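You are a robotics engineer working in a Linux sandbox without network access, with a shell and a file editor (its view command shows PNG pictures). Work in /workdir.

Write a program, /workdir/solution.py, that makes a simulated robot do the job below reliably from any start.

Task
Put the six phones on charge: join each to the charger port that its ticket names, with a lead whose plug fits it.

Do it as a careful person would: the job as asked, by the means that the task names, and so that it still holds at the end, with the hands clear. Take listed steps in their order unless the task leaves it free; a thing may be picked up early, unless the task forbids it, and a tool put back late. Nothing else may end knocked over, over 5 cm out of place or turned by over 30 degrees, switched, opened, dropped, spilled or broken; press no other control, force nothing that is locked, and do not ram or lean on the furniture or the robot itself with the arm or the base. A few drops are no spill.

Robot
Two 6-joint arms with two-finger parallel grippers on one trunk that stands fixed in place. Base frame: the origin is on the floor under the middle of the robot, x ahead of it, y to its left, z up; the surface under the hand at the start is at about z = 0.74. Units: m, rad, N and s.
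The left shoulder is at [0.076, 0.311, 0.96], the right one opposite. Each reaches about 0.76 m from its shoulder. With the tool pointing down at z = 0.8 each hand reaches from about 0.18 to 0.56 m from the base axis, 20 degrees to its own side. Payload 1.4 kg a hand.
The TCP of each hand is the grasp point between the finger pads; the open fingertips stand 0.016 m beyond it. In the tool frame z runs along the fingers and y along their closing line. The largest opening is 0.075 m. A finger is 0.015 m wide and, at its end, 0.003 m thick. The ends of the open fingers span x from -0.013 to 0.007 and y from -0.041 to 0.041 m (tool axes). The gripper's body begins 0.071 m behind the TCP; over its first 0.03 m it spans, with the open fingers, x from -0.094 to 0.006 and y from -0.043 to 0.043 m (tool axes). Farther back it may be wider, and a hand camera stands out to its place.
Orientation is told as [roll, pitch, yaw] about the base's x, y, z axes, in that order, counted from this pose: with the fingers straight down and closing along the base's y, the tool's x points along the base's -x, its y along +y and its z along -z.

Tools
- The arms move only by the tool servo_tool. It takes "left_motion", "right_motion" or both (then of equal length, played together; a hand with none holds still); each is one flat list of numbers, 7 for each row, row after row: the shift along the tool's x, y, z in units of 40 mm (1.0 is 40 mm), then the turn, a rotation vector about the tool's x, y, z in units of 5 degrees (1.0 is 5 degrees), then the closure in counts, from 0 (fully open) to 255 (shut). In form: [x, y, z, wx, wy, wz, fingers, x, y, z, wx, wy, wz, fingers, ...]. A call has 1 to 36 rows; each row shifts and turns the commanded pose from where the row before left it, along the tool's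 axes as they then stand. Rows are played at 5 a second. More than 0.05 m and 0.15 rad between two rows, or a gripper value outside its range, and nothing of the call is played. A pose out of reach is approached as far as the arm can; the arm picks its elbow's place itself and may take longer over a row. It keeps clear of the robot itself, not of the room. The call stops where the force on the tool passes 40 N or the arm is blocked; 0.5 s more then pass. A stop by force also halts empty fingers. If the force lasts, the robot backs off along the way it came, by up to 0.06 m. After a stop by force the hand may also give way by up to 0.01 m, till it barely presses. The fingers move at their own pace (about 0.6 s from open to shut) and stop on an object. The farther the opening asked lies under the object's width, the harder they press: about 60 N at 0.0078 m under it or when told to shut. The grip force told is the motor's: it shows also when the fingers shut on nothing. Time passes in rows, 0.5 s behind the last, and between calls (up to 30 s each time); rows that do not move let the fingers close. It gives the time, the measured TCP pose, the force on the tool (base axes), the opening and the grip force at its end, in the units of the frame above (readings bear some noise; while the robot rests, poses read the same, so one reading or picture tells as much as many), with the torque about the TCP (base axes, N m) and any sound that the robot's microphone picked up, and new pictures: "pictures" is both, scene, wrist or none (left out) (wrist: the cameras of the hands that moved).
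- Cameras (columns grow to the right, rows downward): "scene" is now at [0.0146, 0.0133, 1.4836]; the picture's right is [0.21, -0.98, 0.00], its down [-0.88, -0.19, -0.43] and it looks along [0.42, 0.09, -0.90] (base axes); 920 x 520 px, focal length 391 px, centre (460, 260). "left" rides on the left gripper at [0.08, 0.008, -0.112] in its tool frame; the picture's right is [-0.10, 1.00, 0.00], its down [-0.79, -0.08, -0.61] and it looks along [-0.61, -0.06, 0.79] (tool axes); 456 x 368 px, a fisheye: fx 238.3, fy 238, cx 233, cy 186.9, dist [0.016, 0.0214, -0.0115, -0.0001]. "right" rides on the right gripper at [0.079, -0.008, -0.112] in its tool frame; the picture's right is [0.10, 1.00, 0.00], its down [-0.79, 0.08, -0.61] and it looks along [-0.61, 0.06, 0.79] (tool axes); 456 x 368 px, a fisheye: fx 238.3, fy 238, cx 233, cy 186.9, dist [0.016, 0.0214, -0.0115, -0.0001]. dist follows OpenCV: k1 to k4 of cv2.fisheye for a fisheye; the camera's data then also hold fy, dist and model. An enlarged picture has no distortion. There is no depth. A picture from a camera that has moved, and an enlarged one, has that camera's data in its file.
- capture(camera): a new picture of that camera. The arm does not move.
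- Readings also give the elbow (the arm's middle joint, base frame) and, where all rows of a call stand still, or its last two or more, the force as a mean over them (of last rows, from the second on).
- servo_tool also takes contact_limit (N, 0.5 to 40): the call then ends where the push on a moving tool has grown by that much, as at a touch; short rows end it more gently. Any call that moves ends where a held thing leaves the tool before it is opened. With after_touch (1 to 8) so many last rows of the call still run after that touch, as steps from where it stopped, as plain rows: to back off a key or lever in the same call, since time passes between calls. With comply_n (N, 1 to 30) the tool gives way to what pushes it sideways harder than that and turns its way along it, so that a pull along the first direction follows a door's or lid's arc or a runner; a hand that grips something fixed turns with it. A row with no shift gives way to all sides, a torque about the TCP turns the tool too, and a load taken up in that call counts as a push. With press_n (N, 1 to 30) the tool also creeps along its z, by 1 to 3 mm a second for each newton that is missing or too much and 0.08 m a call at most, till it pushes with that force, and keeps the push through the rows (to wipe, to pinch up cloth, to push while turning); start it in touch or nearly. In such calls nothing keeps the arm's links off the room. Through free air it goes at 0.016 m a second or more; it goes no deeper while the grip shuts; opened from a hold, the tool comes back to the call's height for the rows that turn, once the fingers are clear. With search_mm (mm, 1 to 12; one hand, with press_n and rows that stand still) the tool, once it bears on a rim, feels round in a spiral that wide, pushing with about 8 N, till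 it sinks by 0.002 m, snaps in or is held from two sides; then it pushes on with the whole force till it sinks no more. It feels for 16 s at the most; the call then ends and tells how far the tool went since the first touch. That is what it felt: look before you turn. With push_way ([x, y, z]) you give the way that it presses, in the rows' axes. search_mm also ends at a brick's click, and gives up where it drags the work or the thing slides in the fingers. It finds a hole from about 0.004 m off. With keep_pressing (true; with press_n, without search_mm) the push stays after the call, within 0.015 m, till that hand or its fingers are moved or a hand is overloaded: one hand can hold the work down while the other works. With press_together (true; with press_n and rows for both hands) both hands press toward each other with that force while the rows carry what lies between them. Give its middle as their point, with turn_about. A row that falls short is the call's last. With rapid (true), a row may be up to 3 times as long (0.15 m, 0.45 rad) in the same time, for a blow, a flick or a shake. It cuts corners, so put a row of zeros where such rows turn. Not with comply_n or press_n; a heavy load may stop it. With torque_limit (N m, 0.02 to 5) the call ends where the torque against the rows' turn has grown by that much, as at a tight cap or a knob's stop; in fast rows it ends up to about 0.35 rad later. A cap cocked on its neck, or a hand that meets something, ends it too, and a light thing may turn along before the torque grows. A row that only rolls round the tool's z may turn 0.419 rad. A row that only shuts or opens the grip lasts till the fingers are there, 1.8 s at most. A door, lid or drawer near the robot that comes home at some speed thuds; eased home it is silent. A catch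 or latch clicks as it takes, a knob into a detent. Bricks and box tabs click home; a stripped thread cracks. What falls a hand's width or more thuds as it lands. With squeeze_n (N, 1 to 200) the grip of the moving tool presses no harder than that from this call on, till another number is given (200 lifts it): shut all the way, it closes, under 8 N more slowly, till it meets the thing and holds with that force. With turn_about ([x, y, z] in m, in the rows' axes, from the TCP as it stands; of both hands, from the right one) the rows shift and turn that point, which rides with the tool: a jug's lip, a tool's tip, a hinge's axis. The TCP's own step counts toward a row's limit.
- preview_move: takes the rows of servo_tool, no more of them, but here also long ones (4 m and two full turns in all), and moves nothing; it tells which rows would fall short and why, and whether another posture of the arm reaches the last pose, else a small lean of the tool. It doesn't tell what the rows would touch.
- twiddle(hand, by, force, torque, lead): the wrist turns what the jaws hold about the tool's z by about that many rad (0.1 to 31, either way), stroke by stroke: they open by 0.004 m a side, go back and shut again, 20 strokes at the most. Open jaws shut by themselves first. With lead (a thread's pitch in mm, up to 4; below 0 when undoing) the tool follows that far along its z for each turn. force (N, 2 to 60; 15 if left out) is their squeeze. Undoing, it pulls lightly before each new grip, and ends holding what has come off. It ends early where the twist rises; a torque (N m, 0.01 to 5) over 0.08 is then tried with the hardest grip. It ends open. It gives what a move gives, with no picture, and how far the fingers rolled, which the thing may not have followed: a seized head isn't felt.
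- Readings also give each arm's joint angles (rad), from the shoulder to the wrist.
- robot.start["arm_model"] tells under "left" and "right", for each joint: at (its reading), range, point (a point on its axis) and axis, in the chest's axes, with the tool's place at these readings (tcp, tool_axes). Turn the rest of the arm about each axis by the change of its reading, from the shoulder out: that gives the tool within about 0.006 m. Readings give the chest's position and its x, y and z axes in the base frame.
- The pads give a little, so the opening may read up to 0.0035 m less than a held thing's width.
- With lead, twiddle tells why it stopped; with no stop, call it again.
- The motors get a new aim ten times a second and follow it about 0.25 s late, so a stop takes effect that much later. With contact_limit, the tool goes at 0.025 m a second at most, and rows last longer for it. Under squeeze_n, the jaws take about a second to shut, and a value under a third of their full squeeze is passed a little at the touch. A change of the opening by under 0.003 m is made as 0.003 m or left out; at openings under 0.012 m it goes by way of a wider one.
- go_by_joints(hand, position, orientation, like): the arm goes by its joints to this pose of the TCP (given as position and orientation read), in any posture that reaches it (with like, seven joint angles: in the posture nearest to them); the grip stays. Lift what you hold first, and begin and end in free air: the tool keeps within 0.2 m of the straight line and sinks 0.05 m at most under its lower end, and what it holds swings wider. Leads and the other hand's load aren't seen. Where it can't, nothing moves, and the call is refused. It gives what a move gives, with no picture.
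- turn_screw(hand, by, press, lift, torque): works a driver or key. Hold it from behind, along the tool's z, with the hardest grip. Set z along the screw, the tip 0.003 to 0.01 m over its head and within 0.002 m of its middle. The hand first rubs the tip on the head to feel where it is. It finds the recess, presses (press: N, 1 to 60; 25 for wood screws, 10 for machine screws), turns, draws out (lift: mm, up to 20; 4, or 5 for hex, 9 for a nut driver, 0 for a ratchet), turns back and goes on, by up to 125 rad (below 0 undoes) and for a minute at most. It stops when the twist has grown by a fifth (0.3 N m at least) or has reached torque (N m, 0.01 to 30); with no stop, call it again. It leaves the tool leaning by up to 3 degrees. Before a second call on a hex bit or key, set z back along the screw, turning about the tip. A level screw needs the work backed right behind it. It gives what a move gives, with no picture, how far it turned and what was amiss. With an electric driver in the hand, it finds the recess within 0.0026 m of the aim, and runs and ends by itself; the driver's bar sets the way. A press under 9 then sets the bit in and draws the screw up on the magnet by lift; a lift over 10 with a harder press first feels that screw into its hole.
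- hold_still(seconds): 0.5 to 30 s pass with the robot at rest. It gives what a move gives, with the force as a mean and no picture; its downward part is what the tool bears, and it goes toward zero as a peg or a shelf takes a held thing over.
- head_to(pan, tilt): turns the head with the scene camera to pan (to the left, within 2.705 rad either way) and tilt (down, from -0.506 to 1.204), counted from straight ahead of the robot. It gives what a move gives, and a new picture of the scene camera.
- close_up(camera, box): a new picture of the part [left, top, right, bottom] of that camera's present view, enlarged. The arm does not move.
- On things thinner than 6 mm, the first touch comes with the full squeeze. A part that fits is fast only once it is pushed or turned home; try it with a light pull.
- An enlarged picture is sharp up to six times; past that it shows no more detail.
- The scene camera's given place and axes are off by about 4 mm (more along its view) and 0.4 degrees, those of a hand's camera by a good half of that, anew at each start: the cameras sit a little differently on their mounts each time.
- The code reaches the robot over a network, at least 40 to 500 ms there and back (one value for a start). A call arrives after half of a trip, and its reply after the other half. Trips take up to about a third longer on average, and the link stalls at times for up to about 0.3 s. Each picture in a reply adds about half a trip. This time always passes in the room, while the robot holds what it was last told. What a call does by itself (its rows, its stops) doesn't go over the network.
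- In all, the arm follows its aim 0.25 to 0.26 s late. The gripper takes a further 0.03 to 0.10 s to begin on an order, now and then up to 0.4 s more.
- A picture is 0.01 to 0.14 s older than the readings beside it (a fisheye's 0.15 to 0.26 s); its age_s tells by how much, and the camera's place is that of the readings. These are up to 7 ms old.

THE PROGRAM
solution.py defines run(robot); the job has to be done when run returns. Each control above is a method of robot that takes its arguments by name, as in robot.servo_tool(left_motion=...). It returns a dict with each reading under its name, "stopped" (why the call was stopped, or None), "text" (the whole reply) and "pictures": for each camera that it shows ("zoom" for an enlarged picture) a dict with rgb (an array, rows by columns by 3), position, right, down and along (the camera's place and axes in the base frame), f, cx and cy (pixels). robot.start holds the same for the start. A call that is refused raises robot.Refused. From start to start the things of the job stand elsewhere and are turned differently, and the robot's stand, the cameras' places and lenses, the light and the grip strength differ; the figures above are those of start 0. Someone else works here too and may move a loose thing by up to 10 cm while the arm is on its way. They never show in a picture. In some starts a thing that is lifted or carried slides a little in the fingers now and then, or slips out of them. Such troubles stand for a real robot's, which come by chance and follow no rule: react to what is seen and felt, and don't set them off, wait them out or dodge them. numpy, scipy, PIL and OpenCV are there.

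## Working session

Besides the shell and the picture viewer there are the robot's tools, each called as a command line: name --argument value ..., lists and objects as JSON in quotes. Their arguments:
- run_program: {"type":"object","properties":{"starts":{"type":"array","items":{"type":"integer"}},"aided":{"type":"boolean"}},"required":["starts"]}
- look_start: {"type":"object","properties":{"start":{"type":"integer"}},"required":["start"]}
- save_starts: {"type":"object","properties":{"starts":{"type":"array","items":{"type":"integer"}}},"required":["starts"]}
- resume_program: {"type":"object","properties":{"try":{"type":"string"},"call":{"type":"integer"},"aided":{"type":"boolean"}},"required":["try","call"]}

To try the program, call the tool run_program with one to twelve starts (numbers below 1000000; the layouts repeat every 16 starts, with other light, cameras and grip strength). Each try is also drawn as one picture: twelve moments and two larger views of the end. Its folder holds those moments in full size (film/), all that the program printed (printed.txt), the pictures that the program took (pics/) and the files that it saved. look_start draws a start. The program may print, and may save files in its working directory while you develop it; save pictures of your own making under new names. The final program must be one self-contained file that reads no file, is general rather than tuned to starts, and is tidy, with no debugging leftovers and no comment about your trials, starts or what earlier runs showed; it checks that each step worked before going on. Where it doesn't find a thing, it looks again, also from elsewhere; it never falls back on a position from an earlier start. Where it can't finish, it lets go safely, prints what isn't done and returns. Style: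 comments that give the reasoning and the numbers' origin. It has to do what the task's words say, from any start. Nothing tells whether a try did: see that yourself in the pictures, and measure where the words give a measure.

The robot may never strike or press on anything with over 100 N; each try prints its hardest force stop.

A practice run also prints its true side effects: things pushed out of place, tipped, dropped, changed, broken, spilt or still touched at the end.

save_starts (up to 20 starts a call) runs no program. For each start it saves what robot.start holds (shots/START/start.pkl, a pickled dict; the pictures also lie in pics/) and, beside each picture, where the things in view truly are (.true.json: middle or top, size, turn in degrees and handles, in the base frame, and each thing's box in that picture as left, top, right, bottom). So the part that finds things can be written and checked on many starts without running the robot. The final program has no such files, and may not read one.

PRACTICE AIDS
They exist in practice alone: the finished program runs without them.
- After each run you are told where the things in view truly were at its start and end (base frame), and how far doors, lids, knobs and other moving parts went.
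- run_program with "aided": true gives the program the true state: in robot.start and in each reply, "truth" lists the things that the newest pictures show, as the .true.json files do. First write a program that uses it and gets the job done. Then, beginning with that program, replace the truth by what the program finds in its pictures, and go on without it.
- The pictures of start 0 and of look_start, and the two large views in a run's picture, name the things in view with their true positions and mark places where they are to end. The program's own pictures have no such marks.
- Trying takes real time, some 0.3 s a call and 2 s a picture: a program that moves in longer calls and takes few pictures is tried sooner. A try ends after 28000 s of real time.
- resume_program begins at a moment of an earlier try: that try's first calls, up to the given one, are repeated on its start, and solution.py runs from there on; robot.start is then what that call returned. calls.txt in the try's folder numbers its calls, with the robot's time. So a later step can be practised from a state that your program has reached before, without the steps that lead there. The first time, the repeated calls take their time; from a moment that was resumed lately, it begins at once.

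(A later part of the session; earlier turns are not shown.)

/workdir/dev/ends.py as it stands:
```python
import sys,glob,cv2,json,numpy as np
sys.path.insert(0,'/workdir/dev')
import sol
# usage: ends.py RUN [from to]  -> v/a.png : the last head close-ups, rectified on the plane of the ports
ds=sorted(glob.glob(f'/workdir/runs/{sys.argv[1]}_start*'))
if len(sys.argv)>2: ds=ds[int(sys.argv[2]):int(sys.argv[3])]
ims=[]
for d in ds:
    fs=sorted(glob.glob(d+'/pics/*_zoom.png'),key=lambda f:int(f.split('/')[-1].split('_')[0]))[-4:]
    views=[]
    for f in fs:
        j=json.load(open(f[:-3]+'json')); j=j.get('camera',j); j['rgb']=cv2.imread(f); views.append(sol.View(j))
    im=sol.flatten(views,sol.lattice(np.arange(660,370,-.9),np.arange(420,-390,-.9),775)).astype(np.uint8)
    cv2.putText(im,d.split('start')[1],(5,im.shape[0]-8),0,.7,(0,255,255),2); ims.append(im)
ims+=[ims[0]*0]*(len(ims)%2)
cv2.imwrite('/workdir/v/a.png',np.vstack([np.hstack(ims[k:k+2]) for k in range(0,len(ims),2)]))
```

run_program --starts '[602,603,604,605,606,607,608,609,610,611,612,613]' --aided false

```text
start 602: the program ran to its end; ended at 798 s after 558 calls; force stops 0; side effects: none; picture: runs/087_start602/film.png
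truly, at the start (base frame, m): white lead middle [0.346, 0.031, 0.743]; white wide plug middle [0.493, 0.008, 0.744], turned -97.0 degrees; white small plug middle [0.471, -0.022, 0.744], turned -103.0 degrees; black lead middle [0.35, 0.378, 0.742]; black wide plug middle [0.482, 0.322, 0.744], turned -121.0 degrees; black pin plug middle [0.464, 0.284, 0.744], turned -121.0 degrees; yellow lead middle [0.373, -0.31, 0.742]; yellow wide plug middle [0.505, -0.253, 0.744], turned -75.0 degrees; yellow small plug middle [0.516, -0.294, 0.744], turned -75.0 degrees; teal lead middle [0.278, 0.238, 0.742]; teal wide plug middle [0.412, 0.188, 0.744], turned -119.0 degrees; teal small plug middle [0.392, 0.151, 0.744], turned -119.0 degrees; pink lead middle [0.354, 0.07, 0.743]; pink wide plug middle [0.495, 0.093, 0.744], turned -89.0 degrees; pink small plug middle [0.497, 0.052, 0.744], turned -92.0 degrees; brown lead middle [0.356, -0.227, 0.742]
truly, at the end (base frame, m): white lead middle [0.407, -0.016, 0.751]; white wide plug middle [0.531, 0.105, 0.772], turned -90.0 degrees; white small plug middle [0.531, -0.146, 0.772], turned -90.0 degrees; black lead middle [0.428, 0.135, 0.753]; black wide plug middle [0.531, 0.003, 0.772], turned -90.0 degrees; black pin plug middle [0.535, 0.272, 0.772], turned -90.0 degrees; yellow lead middle [0.401, -0.147, 0.751]; yellow wide plug middle [0.53, -0.031, 0.772], turned -90.0 degrees; yellow small plug middle [0.532, -0.234, 0.772], turned -90.0 degrees; teal lead middle [0.436, 0.214, 0.755]; teal wide plug middle [0.531, 0.071, 0.772], turned -90.0 degrees; teal small plug middle [0.532, 0.36, 0.772], turned -90.0 degrees; pink lead middle [0.43, 0.06, 0.753]; pink wide plug middle [0.53, -0.065, 0.772], turned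 -90.0 degrees; pink small plug middle [0.532, 0.186, 0.772], turned -90.0 degrees; brown lead middle [0.429, -0.143, 0.755]

start 603: the program ran to its end; ended at 991 s after 580 calls; force stops 0; side effects: none; picture: runs/087_start603/film.png
truly, at the start (base frame, m): white lead middle [0.324, -0.053, 0.742]; white wide plug middle [0.461, -0.001, 0.744], turned -79.0 degrees; white small plug middle [0.463, -0.041, 0.744], turned -81.0 degrees; black lead middle [0.351, 0.432, 0.742]; black wide plug middle [0.476, 0.364, 0.744], turned -127.0 degrees; black pin plug middle [0.455, 0.327, 0.744], turned -127.0 degrees; yellow lead middle [0.374, -0.27, 0.742]; yellow wide plug middle [0.505, -0.212, 0.744], turned -74.0 degrees; yellow small plug middle [0.517, -0.252, 0.744], turned -74.0 degrees; teal lead middle [0.298, 0.17, 0.742]; teal wide plug middle [0.433, 0.217, 0.744], turned -79.0 degrees; teal small plug middle [0.442, 0.176, 0.744], turned -79.0 degrees; pink lead middle [0.384, 0.128, 0.742]; pink wide plug middle [0.517, 0.176, 0.744], turned -116.0 degrees; pink small plug middle [0.499, 0.138, 0.744], turned -116.0 degrees; brown lead middle [0.308, -0.093, 0.744]
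truly, at the end (base frame, m): white lead middle [0.405, -0.023, 0.751]; white wide plug middle [0.53, 0.105, 0.772], turned -90.0 degrees; white small plug middle [0.531, -0.146, 0.772], turned -90.0 degrees; black lead middle [0.427, 0.139, 0.754]; black wide plug middle [0.53, 0.003, 0.772], turned -91.0 degrees; black pin plug middle [0.535, 0.272, 0.772], turned -90.0 degrees; yellow lead middle [0.408, -0.152, 0.75]; yellow wide plug middle [0.531, -0.031, 0.772], turned -90.0 degrees; yellow small plug middle [0.531, -0.234, 0.772], turned -90.0 degrees; teal lead middle [0.432, 0.214, 0.753]; teal wide plug middle [0.531, 0.071, 0.772], turned -90.0 degrees; teal small plug middle [0.532, 0.359, 0.772], turned -90.0 degrees; pink lead middle [0.432, 0.056, 0.754]; pink wide plug middle [0.53, -0.065, 0.772], turned -91.0 degrees; pink small plug middle [0.532, 0.186, 0.772], turned -90.0 degrees; brown lead middle [0.432, -0.14, 0.751]

start 604: the program ran to its end; ended at 923 s after 538 calls; force stops 0; side effects: none; picture: runs/087_start604/film.png
truly, at the start (base frame, m): white lead middle [0.379, -0.156, 0.743]; white wide plug middle [0.505, -0.099, 0.744], turned -72.0 degrees; white small plug middle [0.519, -0.139, 0.744], turned -72.0 degrees; black lead middle [0.33, 0.277, 0.742]; black wide plug middle [0.461, 0.33, 0.744], turned -77.0 degrees; black pin plug middle [0.478, 0.292, 0.744], turned -76.0 degrees; yellow lead middle [0.368, -0.276, 0.742]; yellow wide plug middle [0.487, -0.196, 0.744], turned -65.0 degrees; yellow small plug middle [0.506, -0.234, 0.744], turned -65.0 degrees; teal lead middle [0.335, 0.224, 0.743]; teal wide plug middle [0.477, 0.209, 0.744], turned -104.0 degrees; teal small plug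 middle [0.468, 0.168, 0.744], turned -105.0 degrees; pink lead middle [0.344, 0.103, 0.742]; pink wide plug middle [0.486, 0.116, 0.744], turned -93.0 degrees; pink small plug middle [0.485, 0.074, 0.744], turned -93.0 degrees; brown lead middle [0.293, -0.069, 0.742]
truly, at the end (base frame, m): white lead middle [0.404, -0.017, 0.752]; white wide plug middle [0.531, 0.105, 0.772], turned -90.0 degrees; white small plug middle [0.531, -0.146, 0.772], turned -90.0 degrees; black lead middle [0.42, 0.15, 0.758]; black wide plug middle [0.53, 0.003, 0.772], turned -91.0 degrees; black pin plug middle [0.535, 0.272, 0.772], turned -90.0 degrees; yellow lead middle [0.401, -0.131, 0.751]; yellow wide plug middle [0.531, -0.031, 0.772], turned -90.0 degrees; yellow small plug middle [0.531, -0.234, 0.771], turned -90.0 degrees; teal lead middle [0.435, 0.216, 0.755]; teal wide plug middle [0.531, 0.071, 0.772], turned -90.0 degrees; teal small plug middle [0.531, 0.36, 0.772], turned -90.0 degrees; pink lead middle [0.423, 0.06, 0.751]; pink wide plug middle [0.53, -0.065, 0.772], turned -91.0 degrees; pink small plug middle [0.531, 0.185, 0.772], turned -90.0 degrees; brown lead middle [0.43, -0.144, 0.755]

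start 605: the program ran to its end; ended at 720 s after 505 calls; force stops 0; side effects: none; picture: runs/087_start605/film.png
truly, at the start (base frame, m): white lead middle [0.296, -0.05, 0.742]; white wide plug middle [0.435, -0.016, 0.744], turned -85.0 degrees; white small plug middle [0.439, -0.058, 0.744], turned -85.0 degrees; black lead middle [0.276, 0.336, 0.742]; black wide plug middle [0.409, 0.284, 0.744], turned -120.0 degrees; black pin plug middle [0.392, 0.245, 0.744], turned -120.0 degrees; yellow lead middle [0.376, -0.353, 0.742]; yellow wide plug middle [0.502, -0.285, 0.744], turned -71.0 degrees; yellow small plug middle [0.517, -0.325, 0.744], turned -71.0 degrees; teal lead middle [0.377, 0.2, 0.742]; teal wide plug middle [0.512, 0.248, 0.744], turned -79.0 degrees; teal small plug middle [0.52, 0.206, 0.744], turned -79.0 degrees; pink lead middle [0.319, 0.078, 0.742]; pink wide plug middle [0.462, 0.069, 0.744], turned -102.0 degrees; pink small plug middle [0.454, 0.028, 0.744], turned -102.0 degrees; brown lead middle [0.388, -0.228, 0.742]
truly, at the end (base frame, m): white lead middle [0.405, -0.019, 0.752]; white wide plug middle [0.531, 0.105, 0.772], turned -90.0 degrees; white small plug middle [0.531, -0.146, 0.772], turned -90.0 degrees; black lead middle [0.426, 0.134, 0.755]; black wide plug middle [0.53, 0.003, 0.772], turned -90.0 degrees; black pin plug middle [0.535, 0.272, 0.772], turned -90.0 degrees; yellow lead middle [0.423, -0.141, 0.755]; yellow wide plug middle [0.53, -0.031, 0.772], turned -89.0 degrees; yellow small plug middle [0.531, -0.234, 0.772], turned -90.0 degrees; teal lead middle [0.434, 0.214, 0.753]; teal wide plug middle [0.53, 0.071, 0.772], turned -90.0 degrees; teal small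 plug middle [0.531, 0.36, 0.772], turned -90.0 degrees; pink lead middle [0.424, 0.06, 0.751]; pink wide plug middle [0.53, -0.065, 0.772], turned -90.0 degrees; pink small plug middle [0.531, 0.186, 0.772], turned -89.0 degrees; brown lead middle [0.43, -0.14, 0.756]

start 606: the program ran to its end; ended at 1063 s after 604 calls; force stops 0; side effects: none; picture: runs/087_start606/film.png
truly, at the start (base frame, m): white lead middle [0.277, -0.007, 0.742]; white wide plug middle [0.417, 0.018, 0.744], turned -88.0 degrees; white small plug middle [0.42, -0.024, 0.744], turned -88.0 degrees; black lead middle [0.276, 0.271, 0.743]; black wide plug middle [0.409, 0.336, 0.744], turned -76.0 degrees; black pin plug middle [0.415, 0.294, 0.744], turned -70.0 degrees; yellow lead middle [0.328, -0.378, 0.742]; yellow wide plug middle [0.428, -0.276, 0.744], turned -53.0 degrees; yellow small plug middle [0.454, -0.309, 0.744], turned -53.0 degrees; teal lead middle [0.31, 0.264, 0.743]; teal wide plug middle [0.435, 0.197, 0.744], turned -123.0 degrees; teal small plug middle [0.411, 0.162, 0.744], turned -128.0 degrees; pink lead middle [0.361, 0.067, 0.742]; pink wide plug middle [0.5, 0.038, 0.744], turned -110.0 degrees; pink small plug middle [0.486, -0.002, 0.744], turned -110.0 degrees; brown lead middle [0.312, -0.179, 0.742]
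truly, at the end (base frame, m): white lead middle [0.406, -0.022, 0.751]; white wide plug middle [0.531, 0.105, 0.772], turned -90.0 degrees; white small plug middle [0.531, -0.146, 0.772], turned -90.0 degrees; black lead middle [0.457, 0.137, 0.766]; black wide plug middle [0.531, 0.003, 0.772], turned -90.0 degrees; black pin plug middle [0.535, 0.272, 0.772], turned -91.0 degrees; yellow lead middle [0.399, -0.13, 0.753]; yellow wide plug middle [0.53, -0.031, 0.772], turned -90.0 degrees; yellow small plug middle [0.531, -0.234, 0.772], turned -90.0 degrees; teal lead middle [0.463, 0.193, 0.765]; teal wide plug middle [0.53, 0.071, 0.772], turned -90.0 degrees; teal small plug middle [0.531, 0.359, 0.772], turned -88.0 degrees; pink lead middle [0.422, 0.063, 0.751]; pink wide plug middle [0.53, -0.065, 0.772], turned -91.0 degrees; pink small plug middle [0.531, 0.185, 0.772], turned -89.0 degrees; brown lead middle [0.431, -0.142, 0.753]

start 607: the program ran to its end; ended at 781 s after 519 calls; force stops 0; side effects: none; picture: runs/087_start607/film.png
truly, at the start (base frame, m): white lead middle [0.301, 0.007, 0.743]; white wide plug middle [0.446, 0.004, 0.744], turned -97.0 degrees; white small plug middle [0.435, -0.032, 0.744], turned -90.0 degrees; black lead middle [0.355, 0.33, 0.742]; black wide plug middle [0.498, 0.341, 0.744], turned -94.0 degrees; black pin plug middle [0.499, 0.298, 0.744], turned -94.0 degrees; yellow lead middle [0.295, -0.348, 0.742]; yellow wide plug middle [0.401, -0.251, 0.744], turned -56.0 degrees; yellow small plug middle [0.425, -0.286, 0.744], turned -56.0 degrees; teal lead middle [0.313, 0.243, 0.742]; teal wide plug middle [0.456, 0.228, 0.744], turned -104.0 degrees; teal small plug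 middle [0.446, 0.187, 0.744], turned -105.0 degrees; pink lead middle [0.312, 0.041, 0.742]; pink wide plug middle [0.445, 0.104, 0.744], turned -67.0 degrees; pink small plug middle [0.45, 0.06, 0.744], turned -69.0 degrees; brown lead middle [0.308, -0.181, 0.742]
truly, at the end (base frame, m): white lead middle [0.406, -0.011, 0.75]; white wide plug middle [0.531, 0.105, 0.772], turned -90.0 degrees; white small plug middle [0.531, -0.146, 0.772], turned -90.0 degrees; black lead middle [0.43, 0.136, 0.753]; black wide plug middle [0.53, 0.003, 0.772], turned -91.0 degrees; black pin plug middle [0.535, 0.272, 0.772], turned -90.0 degrees; yellow lead middle [0.399, -0.13, 0.752]; yellow wide plug middle [0.53, -0.031, 0.772], turned -90.0 degrees; yellow small plug middle [0.531, -0.234, 0.771], turned -90.0 degrees; teal lead middle [0.43, 0.216, 0.754]; teal wide plug middle [0.531, 0.071, 0.772], turned -90.0 degrees; teal small plug middle [0.531, 0.36, 0.772], turned -89.0 degrees; pink lead middle [0.426, 0.062, 0.754]; pink wide plug middle [0.53, -0.065, 0.772], turned -90.0 degrees; pink small plug middle [0.531, 0.185, 0.772], turned -90.0 degrees; brown lead middle [0.429, -0.142, 0.753]

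start 608: the program ran to its end; ended at 709 s after 503 calls; force stops 0; side effects: none; picture: runs/087_start608/film.png
truly, at the start (base frame, m): white lead middle [0.346, -0.005, 0.742]; white wide plug middle [0.488, -0.022, 0.744], turned -105.0 degrees; white small plug middle [0.478, -0.062, 0.744], turned -105.0 degrees; black lead middle [0.37, 0.342, 0.742]; black wide plug middle [0.514, 0.342, 0.744], turned -98.0 degrees; black pin plug middle [0.511, 0.3, 0.744], turned -98.0 degrees; yellow lead middle [0.37, -0.192, 0.742]; yellow wide plug middle [0.514, -0.171, 0.744], turned -112.0 degrees; yellow small plug middle [0.499, -0.21, 0.744], turned -112.0 degrees; teal lead middle [0.333, 0.289, 0.743]; teal wide plug middle [0.468, 0.248, 0.744], turned -110.0 degrees; teal small plug middle [0.455, 0.208, 0.744], turned -117.0 degrees; pink lead middle [0.301, 0.136, 0.742]; pink wide plug middle [0.433, 0.081, 0.744], turned -121.0 degrees; pink small plug middle [0.412, 0.044, 0.744], turned -121.0 degrees; brown lead middle [0.275, -0.083, 0.742]
truly, at the end (base frame, m): white lead middle [0.408, -0.017, 0.75]; white wide plug middle [0.531, 0.105, 0.772], turned -90.0 degrees; white small plug middle [0.531, -0.146, 0.772], turned -90.0 degrees; black lead middle [0.43, 0.135, 0.752]; black wide plug middle [0.53, 0.003, 0.772], turned -90.0 degrees; black pin plug middle [0.535, 0.271, 0.772], turned -89.0 degrees; yellow lead middle [0.402, -0.152, 0.752]; yellow wide plug middle [0.531, -0.031, 0.772], turned -90.0 degrees; yellow small plug middle [0.531, -0.234, 0.772], turned -90.0 degrees; teal lead middle [0.431, 0.215, 0.754]; teal wide plug middle [0.531, 0.071, 0.772], turned -90.0 degrees; teal small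 plug middle [0.531, 0.36, 0.772], turned -90.0 degrees; pink lead middle [0.423, 0.058, 0.753]; pink wide plug middle [0.53, -0.065, 0.772], turned -90.0 degrees; pink small plug middle [0.531, 0.186, 0.772], turned -90.0 degrees; brown lead middle [0.43, -0.142, 0.754]

start 609: the program ran to its end; ended at 740 s after 526 calls; force stops 0; side effects: none; picture: runs/087_start609/film.png
truly, at the start (base frame, m): white lead middle [0.309, 0.044, 0.742]; white wide plug middle [0.45, 0.021, 0.744], turned -108.0 degrees; white small plug middle [0.438, -0.019, 0.744], turned -108.0 degrees; black lead middle [0.308, 0.218, 0.742]; black wide plug middle [0.422, 0.305, 0.745], turned -64.0 degrees; black pin plug middle [0.446, 0.27, 0.744], turned -62.0 degrees; yellow lead middle [0.32, -0.236, 0.743]; yellow wide plug middle [0.461, -0.241, 0.744], turned -98.0 degrees; yellow small plug middle [0.458, -0.283, 0.744], turned -100.0 degrees; teal lead middle [0.297, 0.246, 0.743]; teal wide plug middle [0.438, 0.21, 0.745], turned -115.0 degrees; teal small plug middle [0.417, 0.169, 0.744], turned -111.0 degrees; pink lead middle [0.365, 0.107, 0.743]; pink wide plug middle [0.494, 0.176, 0.744], turned -94.0 degrees; pink small plug middle [0.492, 0.134, 0.744], turned -94.0 degrees; brown lead middle [0.295, -0.193, 0.742]
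truly, at the end (base frame, m): white lead middle [0.406, -0.023, 0.75]; white wide plug middle [0.531, 0.105, 0.772], turned -90.0 degrees; white small plug middle [0.531, -0.146, 0.772], turned -90.0 degrees; black lead middle [0.439, 0.143, 0.754]; black wide plug middle [0.53, 0.003, 0.772], turned -90.0 degrees; black pin plug middle [0.535, 0.272, 0.772], turned -90.0 degrees; yellow lead middle [0.403, -0.136, 0.751]; yellow wide plug middle [0.531, -0.031, 0.772], turned -90.0 degrees; yellow small plug middle [0.531, -0.234, 0.772], turned -90.0 degrees; teal lead middle [0.439, 0.21, 0.754]; teal wide plug middle [0.531, 0.071, 0.772], turned -90.0 degrees; teal small plug middle [0.531, 0.36, 0.772], turned -90.0 degrees; pink lead middle [0.427, 0.056, 0.752]; pink wide plug middle [0.53, -0.065, 0.772], turned -90.0 degrees; pink small plug middle [0.531, 0.186, 0.772], turned -90.0 degrees; brown lead middle [0.429, -0.141, 0.756]

start 610: the program ran to its end; ended at 753 s after 513 calls; force stops 0; side effects: none; picture: runs/087_start610/film.png
truly, at the start (base frame, m): white lead middle [0.325, 0.043, 0.743]; white wide plug middle [0.465, 0.013, 0.744], turned -112.0 degrees; white small plug middle [0.451, -0.027, 0.744], turned -111.0 degrees; black lead middle [0.337, 0.402, 0.742]; black wide plug middle [0.468, 0.344, 0.744], turned -122.0 degrees; black pin plug middle [0.449, 0.306, 0.744], turned -122.0 degrees; yellow lead middle [0.273, -0.22, 0.742]; yellow wide plug middle [0.413, -0.247, 0.744], turned -110.0 degrees; yellow small plug middle [0.4, -0.287, 0.744], turned -110.0 degrees; teal lead middle [0.313, 0.187, 0.742]; teal wide plug middle [0.45, 0.231, 0.744], turned -81.0 degrees; teal small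 plug middle [0.457, 0.189, 0.744], turned -81.0 degrees; pink lead middle [0.311, 0.113, 0.743]; pink wide plug middle [0.456, 0.128, 0.744], turned -91.0 degrees; pink small plug middle [0.45, 0.088, 0.744], turned -92.0 degrees; brown lead middle [0.337, -0.193, 0.742]
truly, at the end (base frame, m): white lead middle [0.411, -0.023, 0.75]; white wide plug middle [0.531, 0.105, 0.772], turned -90.0 degrees; white small plug middle [0.531, -0.146, 0.772], turned -90.0 degrees; black lead middle [0.427, 0.139, 0.753]; black wide plug middle [0.53, 0.003, 0.772], turned -90.0 degrees; black pin plug middle [0.535, 0.272, 0.772], turned -90.0 degrees; yellow lead middle [0.399, -0.13, 0.753]; yellow wide plug middle [0.531, -0.031, 0.772], turned -90.0 degrees; yellow small plug middle [0.531, -0.234, 0.772], turned -90.0 degrees; teal lead middle [0.433, 0.213, 0.753]; teal wide plug middle [0.531, 0.071, 0.772], turned -90.0 degrees; teal small plug middle [0.532, 0.36, 0.772], turned -90.0 degrees; pink lead middle [0.435, 0.054, 0.754]; pink wide plug middle [0.53, -0.065, 0.772], turned -91.0 degrees; pink small plug middle [0.532, 0.186, 0.772], turned -90.0 degrees; brown lead middle [0.432, -0.137, 0.754]

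start 611: the program ran to its end; ended at 717 s after 504 calls; force stops 0; side effects: none; picture: runs/087_start611/film.png
truly, at the start (base frame, m): white lead middle [0.354, 0.02, 0.744]; white wide plug middle [0.498, -0.008, 0.744], turned -109.0 degrees; white small plug middle [0.477, -0.046, 0.744], turned -106.0 degrees; black lead middle [0.358, 0.369, 0.742]; black wide plug middle [0.498, 0.394, 0.744], turned -88.0 degrees; black pin plug middle [0.504, 0.352, 0.744], turned -88.0 degrees; yellow lead middle [0.301, -0.305, 0.742]; yellow wide plug middle [0.407, -0.209, 0.744], turned -56.0 degrees; yellow small plug middle [0.431, -0.244, 0.744], turned -56.0 degrees; teal lead middle [0.331, 0.234, 0.742]; teal wide plug middle [0.469, 0.198, 0.744], turned -113.0 degrees; teal small plug middle [0.453, 0.159, 0.744], turned -113.0 degrees; pink lead middle [0.296, 0.034, 0.743]; pink wide plug middle [0.428, 0.087, 0.744], turned -77.0 degrees; pink small plug middle [0.44, 0.049, 0.744], turned -76.0 degrees; brown lead middle [0.261, -0.032, 0.742]
truly, at the end (base frame, m): white lead middle [0.412, -0.033, 0.751]; white wide plug middle [0.531, 0.105, 0.772], turned -90.0 degrees; white small plug middle [0.531, -0.146, 0.772], turned -90.0 degrees; black lead middle [0.427, 0.141, 0.752]; black wide plug middle [0.53, 0.003, 0.772], turned -91.0 degrees; black pin plug middle [0.535, 0.272, 0.772], turned -90.0 degrees; yellow lead middle [0.399, -0.134, 0.752]; yellow wide plug middle [0.531, -0.031, 0.772], turned -90.0 degrees; yellow small plug middle [0.531, -0.234, 0.772], turned -90.0 degrees; teal lead middle [0.434, 0.214, 0.751]; teal wide plug middle [0.53, 0.071, 0.772], turned -90.0 degrees; teal small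 plug middle [0.531, 0.36, 0.772], turned -89.0 degrees; pink lead middle [0.438, 0.047, 0.753]; pink wide plug middle [0.53, -0.065, 0.772], turned -90.0 degrees; pink small plug middle [0.531, 0.185, 0.772], turned -89.0 degrees; brown lead middle [0.44, -0.117, 0.757]

start 612: the program ran to its end; ended at 974 s after 530 calls; force stops 0; side effects: none; picture: runs/087_start612/film.png
truly, at the start (base frame, m): white lead middle [0.309, -0.064, 0.742]; white wide plug middle [0.451, -0.047, 0.744], turned -92.0 degrees; white small plug middle [0.45, -0.089, 0.744], turned -92.0 degrees; black lead middle [0.337, 0.281, 0.742]; black wide plug middle [0.479, 0.293, 0.744], turned -94.0 degrees; black pin plug middle [0.481, 0.25, 0.744], turned -94.0 degrees; yellow lead middle [0.315, -0.32, 0.742]; yellow wide plug middle [0.453, -0.284, 0.744], turned -84.0 degrees; yellow small plug middle [0.458, -0.326, 0.744], turned -84.0 degrees; teal lead middle [0.362, 0.137, 0.742]; teal wide plug middle [0.483, 0.213, 0.744], turned -66.0 degrees; teal small plug middle [0.501, 0.175, 0.744], turned -66.0 degrees; pink lead middle [0.294, 0.036, 0.742]; pink wide plug middle [0.434, 0.066, 0.744], turned -87.0 degrees; pink small plug middle [0.437, 0.024, 0.744], turned -87.0 degrees; brown lead middle [0.372, -0.169, 0.742]
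truly, at the end (base frame, m): white lead middle [0.406, -0.018, 0.752]; white wide plug middle [0.531, 0.105, 0.772], turned -90.0 degrees; white small plug middle [0.532, -0.146, 0.772], turned -90.0 degrees; black lead middle [0.438, 0.141, 0.752]; black wide plug middle [0.53, 0.003, 0.772], turned -90.0 degrees; black pin plug middle [0.535, 0.272, 0.772], turned -90.0 degrees; yellow lead middle [0.399, -0.13, 0.752]; yellow wide plug middle [0.531, -0.031, 0.772], turned -90.0 degrees; yellow small plug middle [0.532, -0.234, 0.772], turned -90.0 degrees; teal lead middle [0.441, 0.208, 0.757]; teal wide plug middle [0.53, 0.071, 0.772], turned -90.0 degrees; teal small plug middle [0.531, 0.36, 0.772], turned -90.0 degrees; pink lead middle [0.424, 0.061, 0.751]; pink wide plug middle [0.53, -0.065, 0.772], turned -91.0 degrees; pink small plug middle [0.531, 0.186, 0.772], turned -90.0 degrees; brown lead middle [0.43, -0.142, 0.753]

start 613: the program ran to its end; ended at 804 s after 510 calls; force stops 0; side effects: none; picture: runs/087_start613/film.png
truly, at the start (base frame, m): white lead middle [0.296, 0.008, 0.742]; white wide plug middle [0.438, 0.022, 0.744], turned -93.0 degrees; white small plug middle [0.437, -0.02, 0.744], turned -93.0 degrees; black lead middle [0.298, 0.276, 0.742]; black wide plug middle [0.416, 0.358, 0.744], turned -65.0 degrees; black pin plug middle [0.438, 0.322, 0.744], turned -63.0 degrees; yellow lead middle [0.318, -0.215, 0.743]; yellow wide plug middle [0.454, -0.248, 0.744], turned -109.0 degrees; yellow small plug middle [0.445, -0.29, 0.744], turned -114.0 degrees; teal lead middle [0.377, 0.253, 0.743]; teal wide plug middle [0.517, 0.234, 0.744], turned -103.0 degrees; teal small plug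 middle [0.509, 0.193, 0.744], turned -108.0 degrees; pink lead middle [0.333, 0.159, 0.742]; pink wide plug middle [0.474, 0.131, 0.744], turned -110.0 degrees; pink small plug middle [0.46, 0.091, 0.744], turned -110.0 degrees; brown lead middle [0.278, -0.153, 0.742]
truly, at the end (base frame, m): white lead middle [0.406, -0.019, 0.751]; white wide plug middle [0.531, 0.105, 0.772], turned -90.0 degrees; white small plug middle [0.531, -0.145, 0.772], turned -90.0 degrees; black lead middle [0.429, 0.144, 0.756]; black wide plug middle [0.531, 0.003, 0.772], turned -90.0 degrees; black pin plug middle [0.535, 0.271, 0.772], turned -90.0 degrees; yellow lead middle [0.4, -0.131, 0.752]; yellow wide plug middle [0.531, -0.031, 0.772], turned -90.0 degrees; yellow small plug middle [0.532, -0.234, 0.772], turned -90.0 degrees; teal lead middle [0.455, 0.211, 0.754]; teal wide plug middle [0.531, 0.071, 0.772], turned -90.0 degrees; teal small plug middle [0.531, 0.36, 0.772], turned -90.0 degrees; pink lead middle [0.423, 0.061, 0.754]; pink wide plug middle [0.53, -0.065, 0.772], turned -91.0 degrees; pink small plug middle [0.531, 0.186, 0.772], turned -90.0 degrees; brown lead middle [0.429, -0.138, 0.755]
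```

```bash
cd /workdir && wc -c runs/087_start*/printed.txt | tail -1; cmp solution.py runs/087_start613/solution.py && echo same; python3 dev/ends.py 087 && python3 - <<'EOF'
import cv2,numpy as np,glob
rows=[]
for d in sorted(glob.glob('runs/08[57]_start*')):
    ims=[cv2.imread(f'{d}/pics/00{k}_zoom.png') for k in (5,7)]
    r=np.hstack([cv2.resize(i,(440,int(440*i.shape[0]/i.shape[1])),interpolation=cv2.INTER_AREA)[55:150] for i in ims])
    cv2.putText(r,d[-3:],(2,90),0,.6,(0,255,255),2); rows.append(r)
cv2.imwrite('v/b.png',np.hstack([np.vstack(rows[:12]),np.vstack(rows[12:])]))
EOF
```

```text
0 total
same
```

View /workdir/v/a.png

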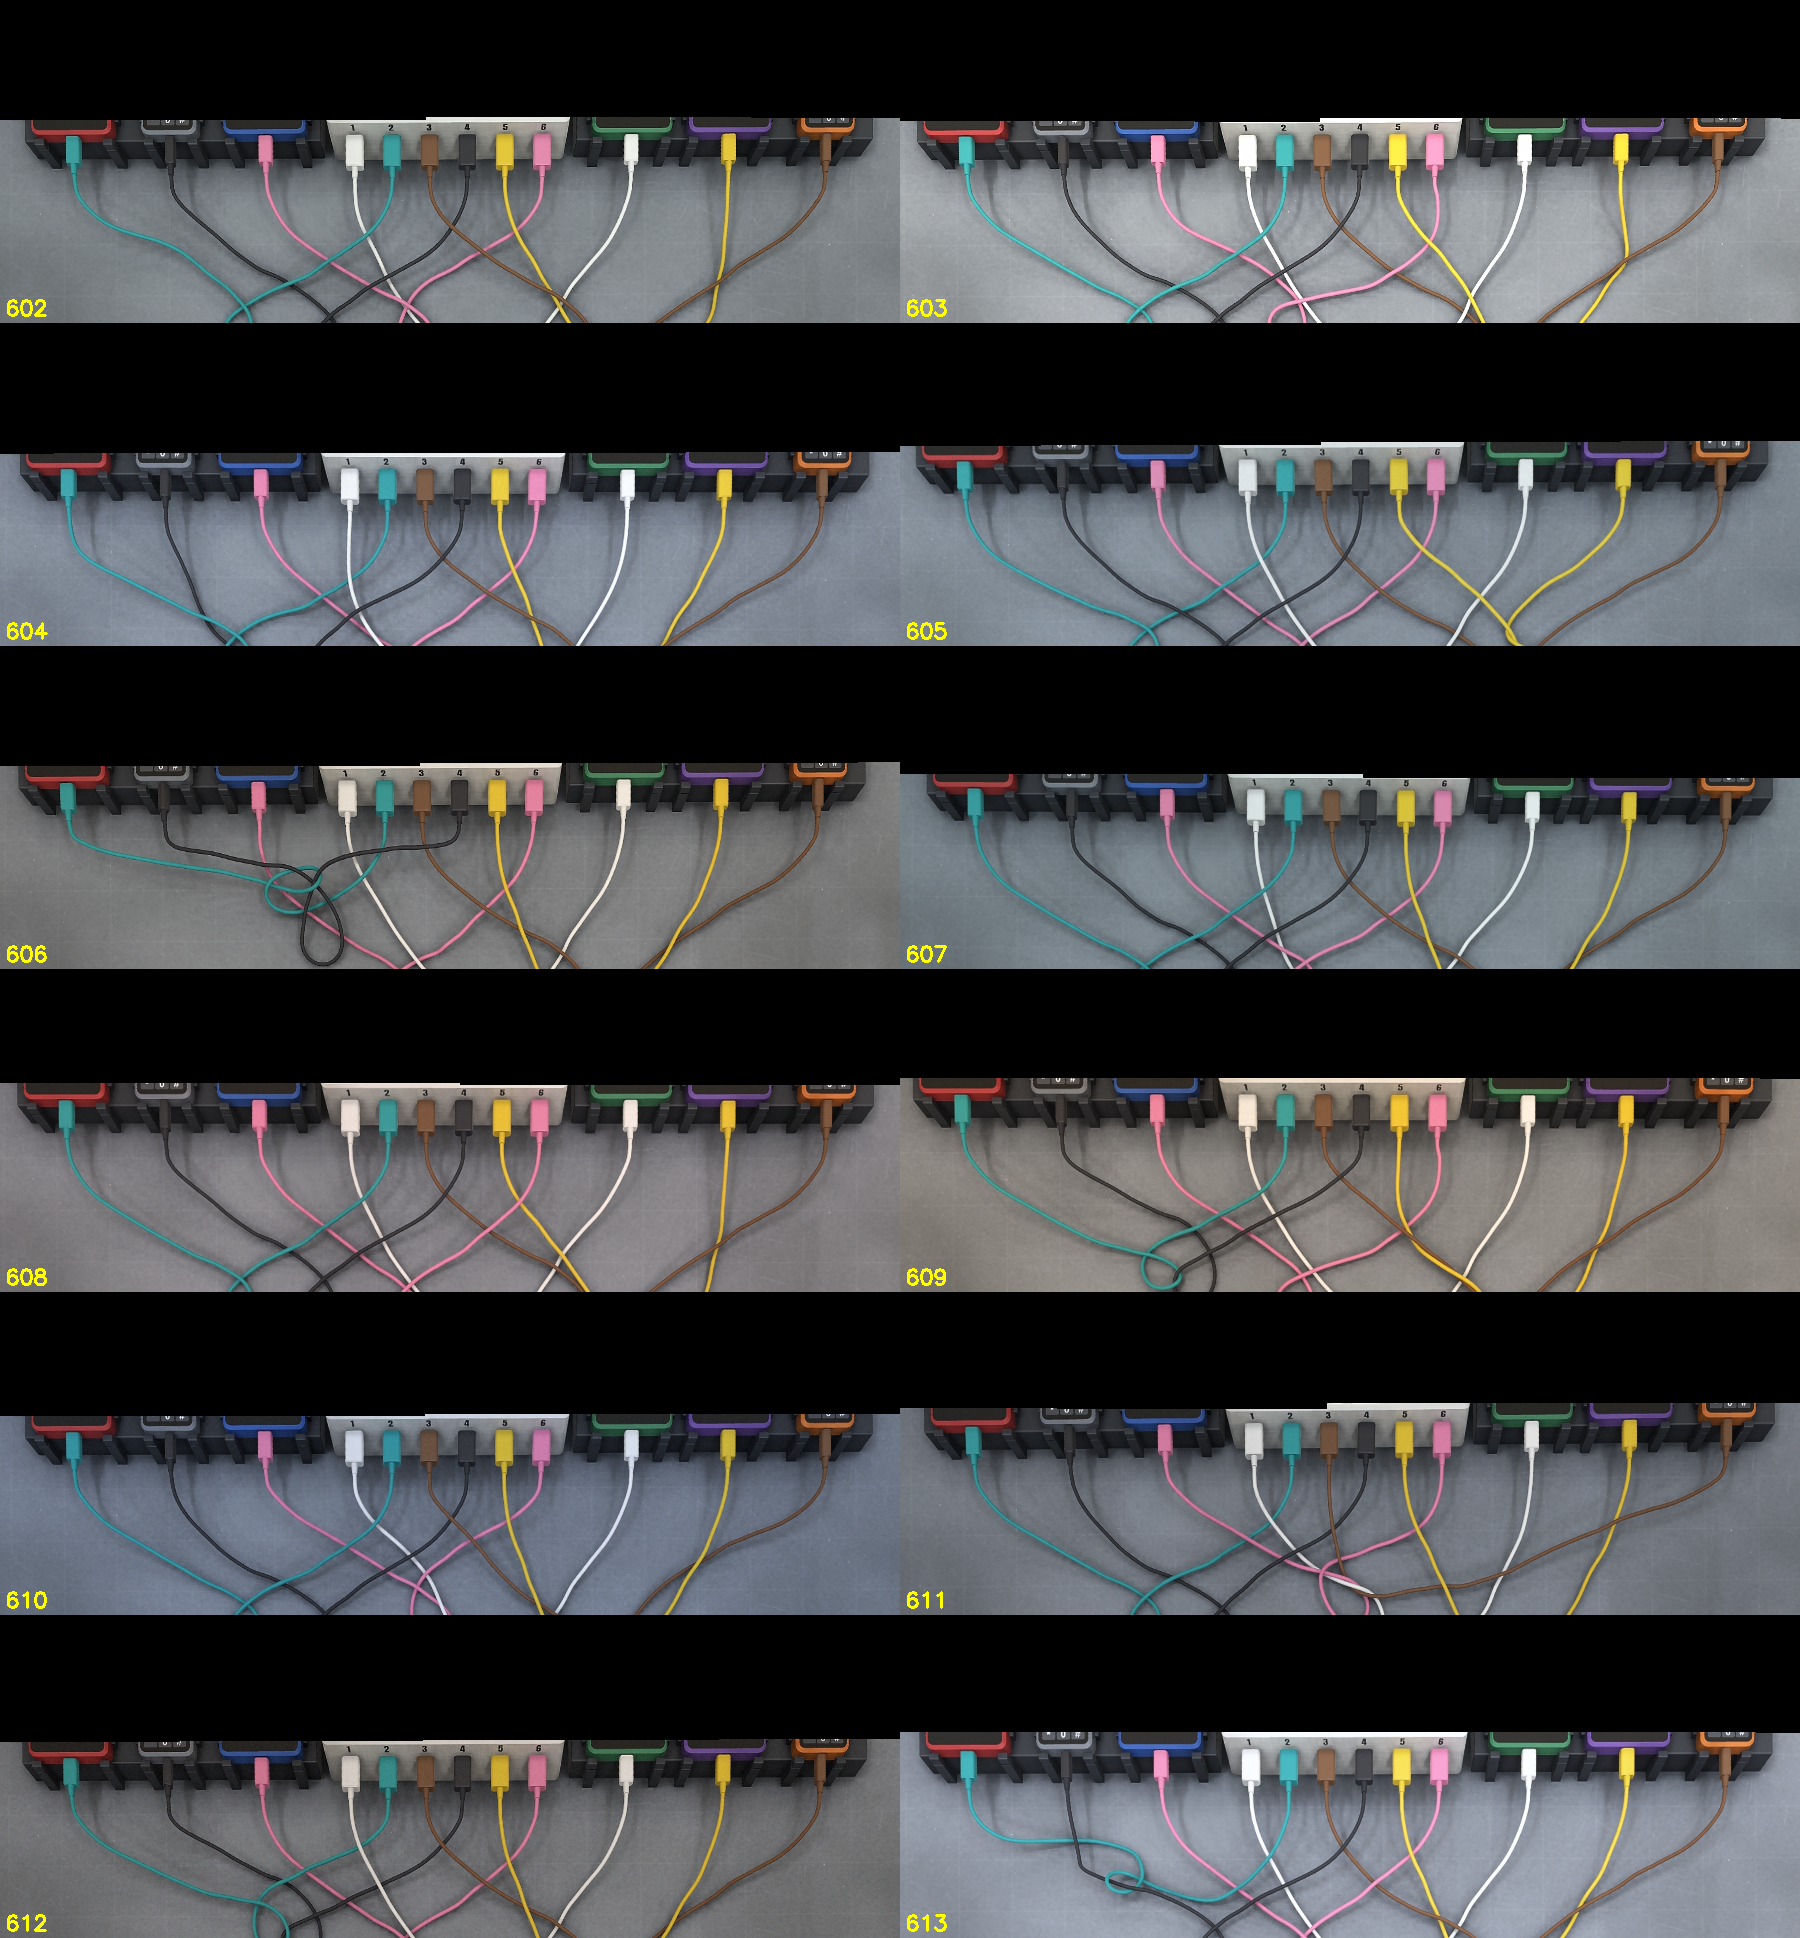

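View /workdir/v/b.png

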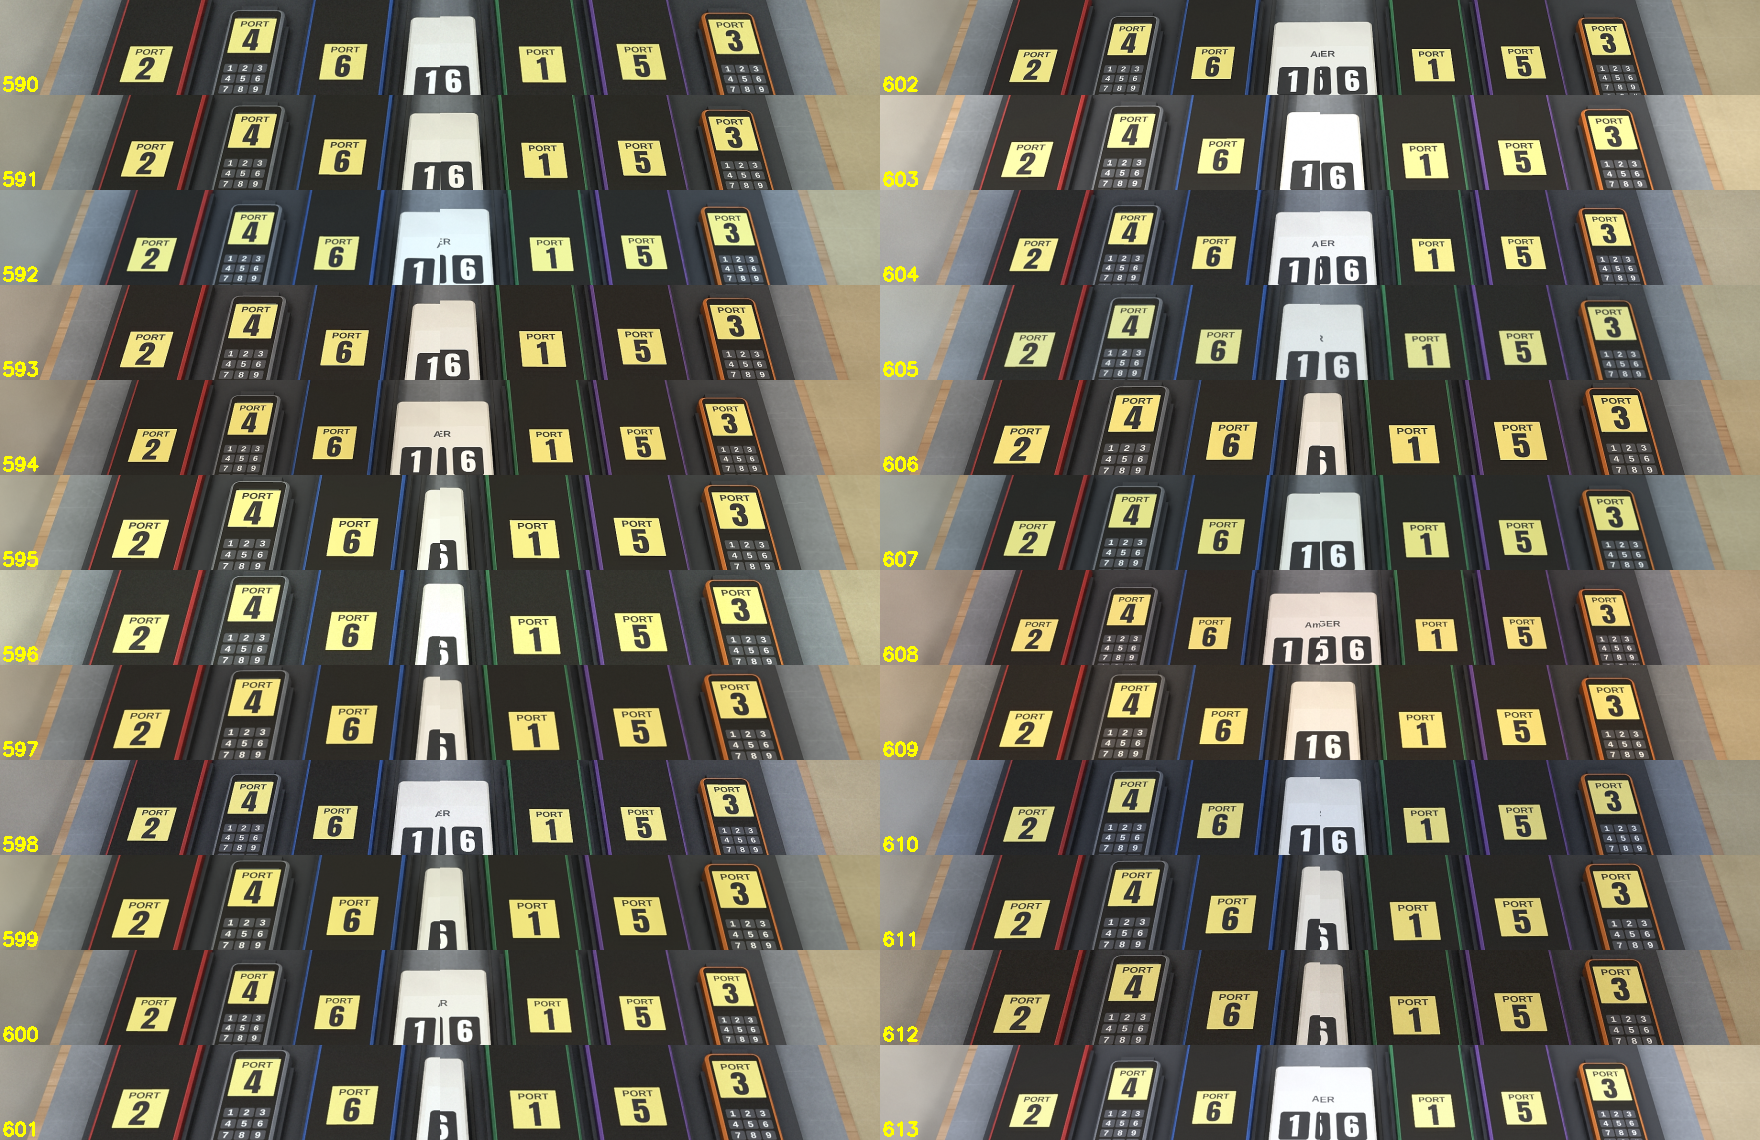

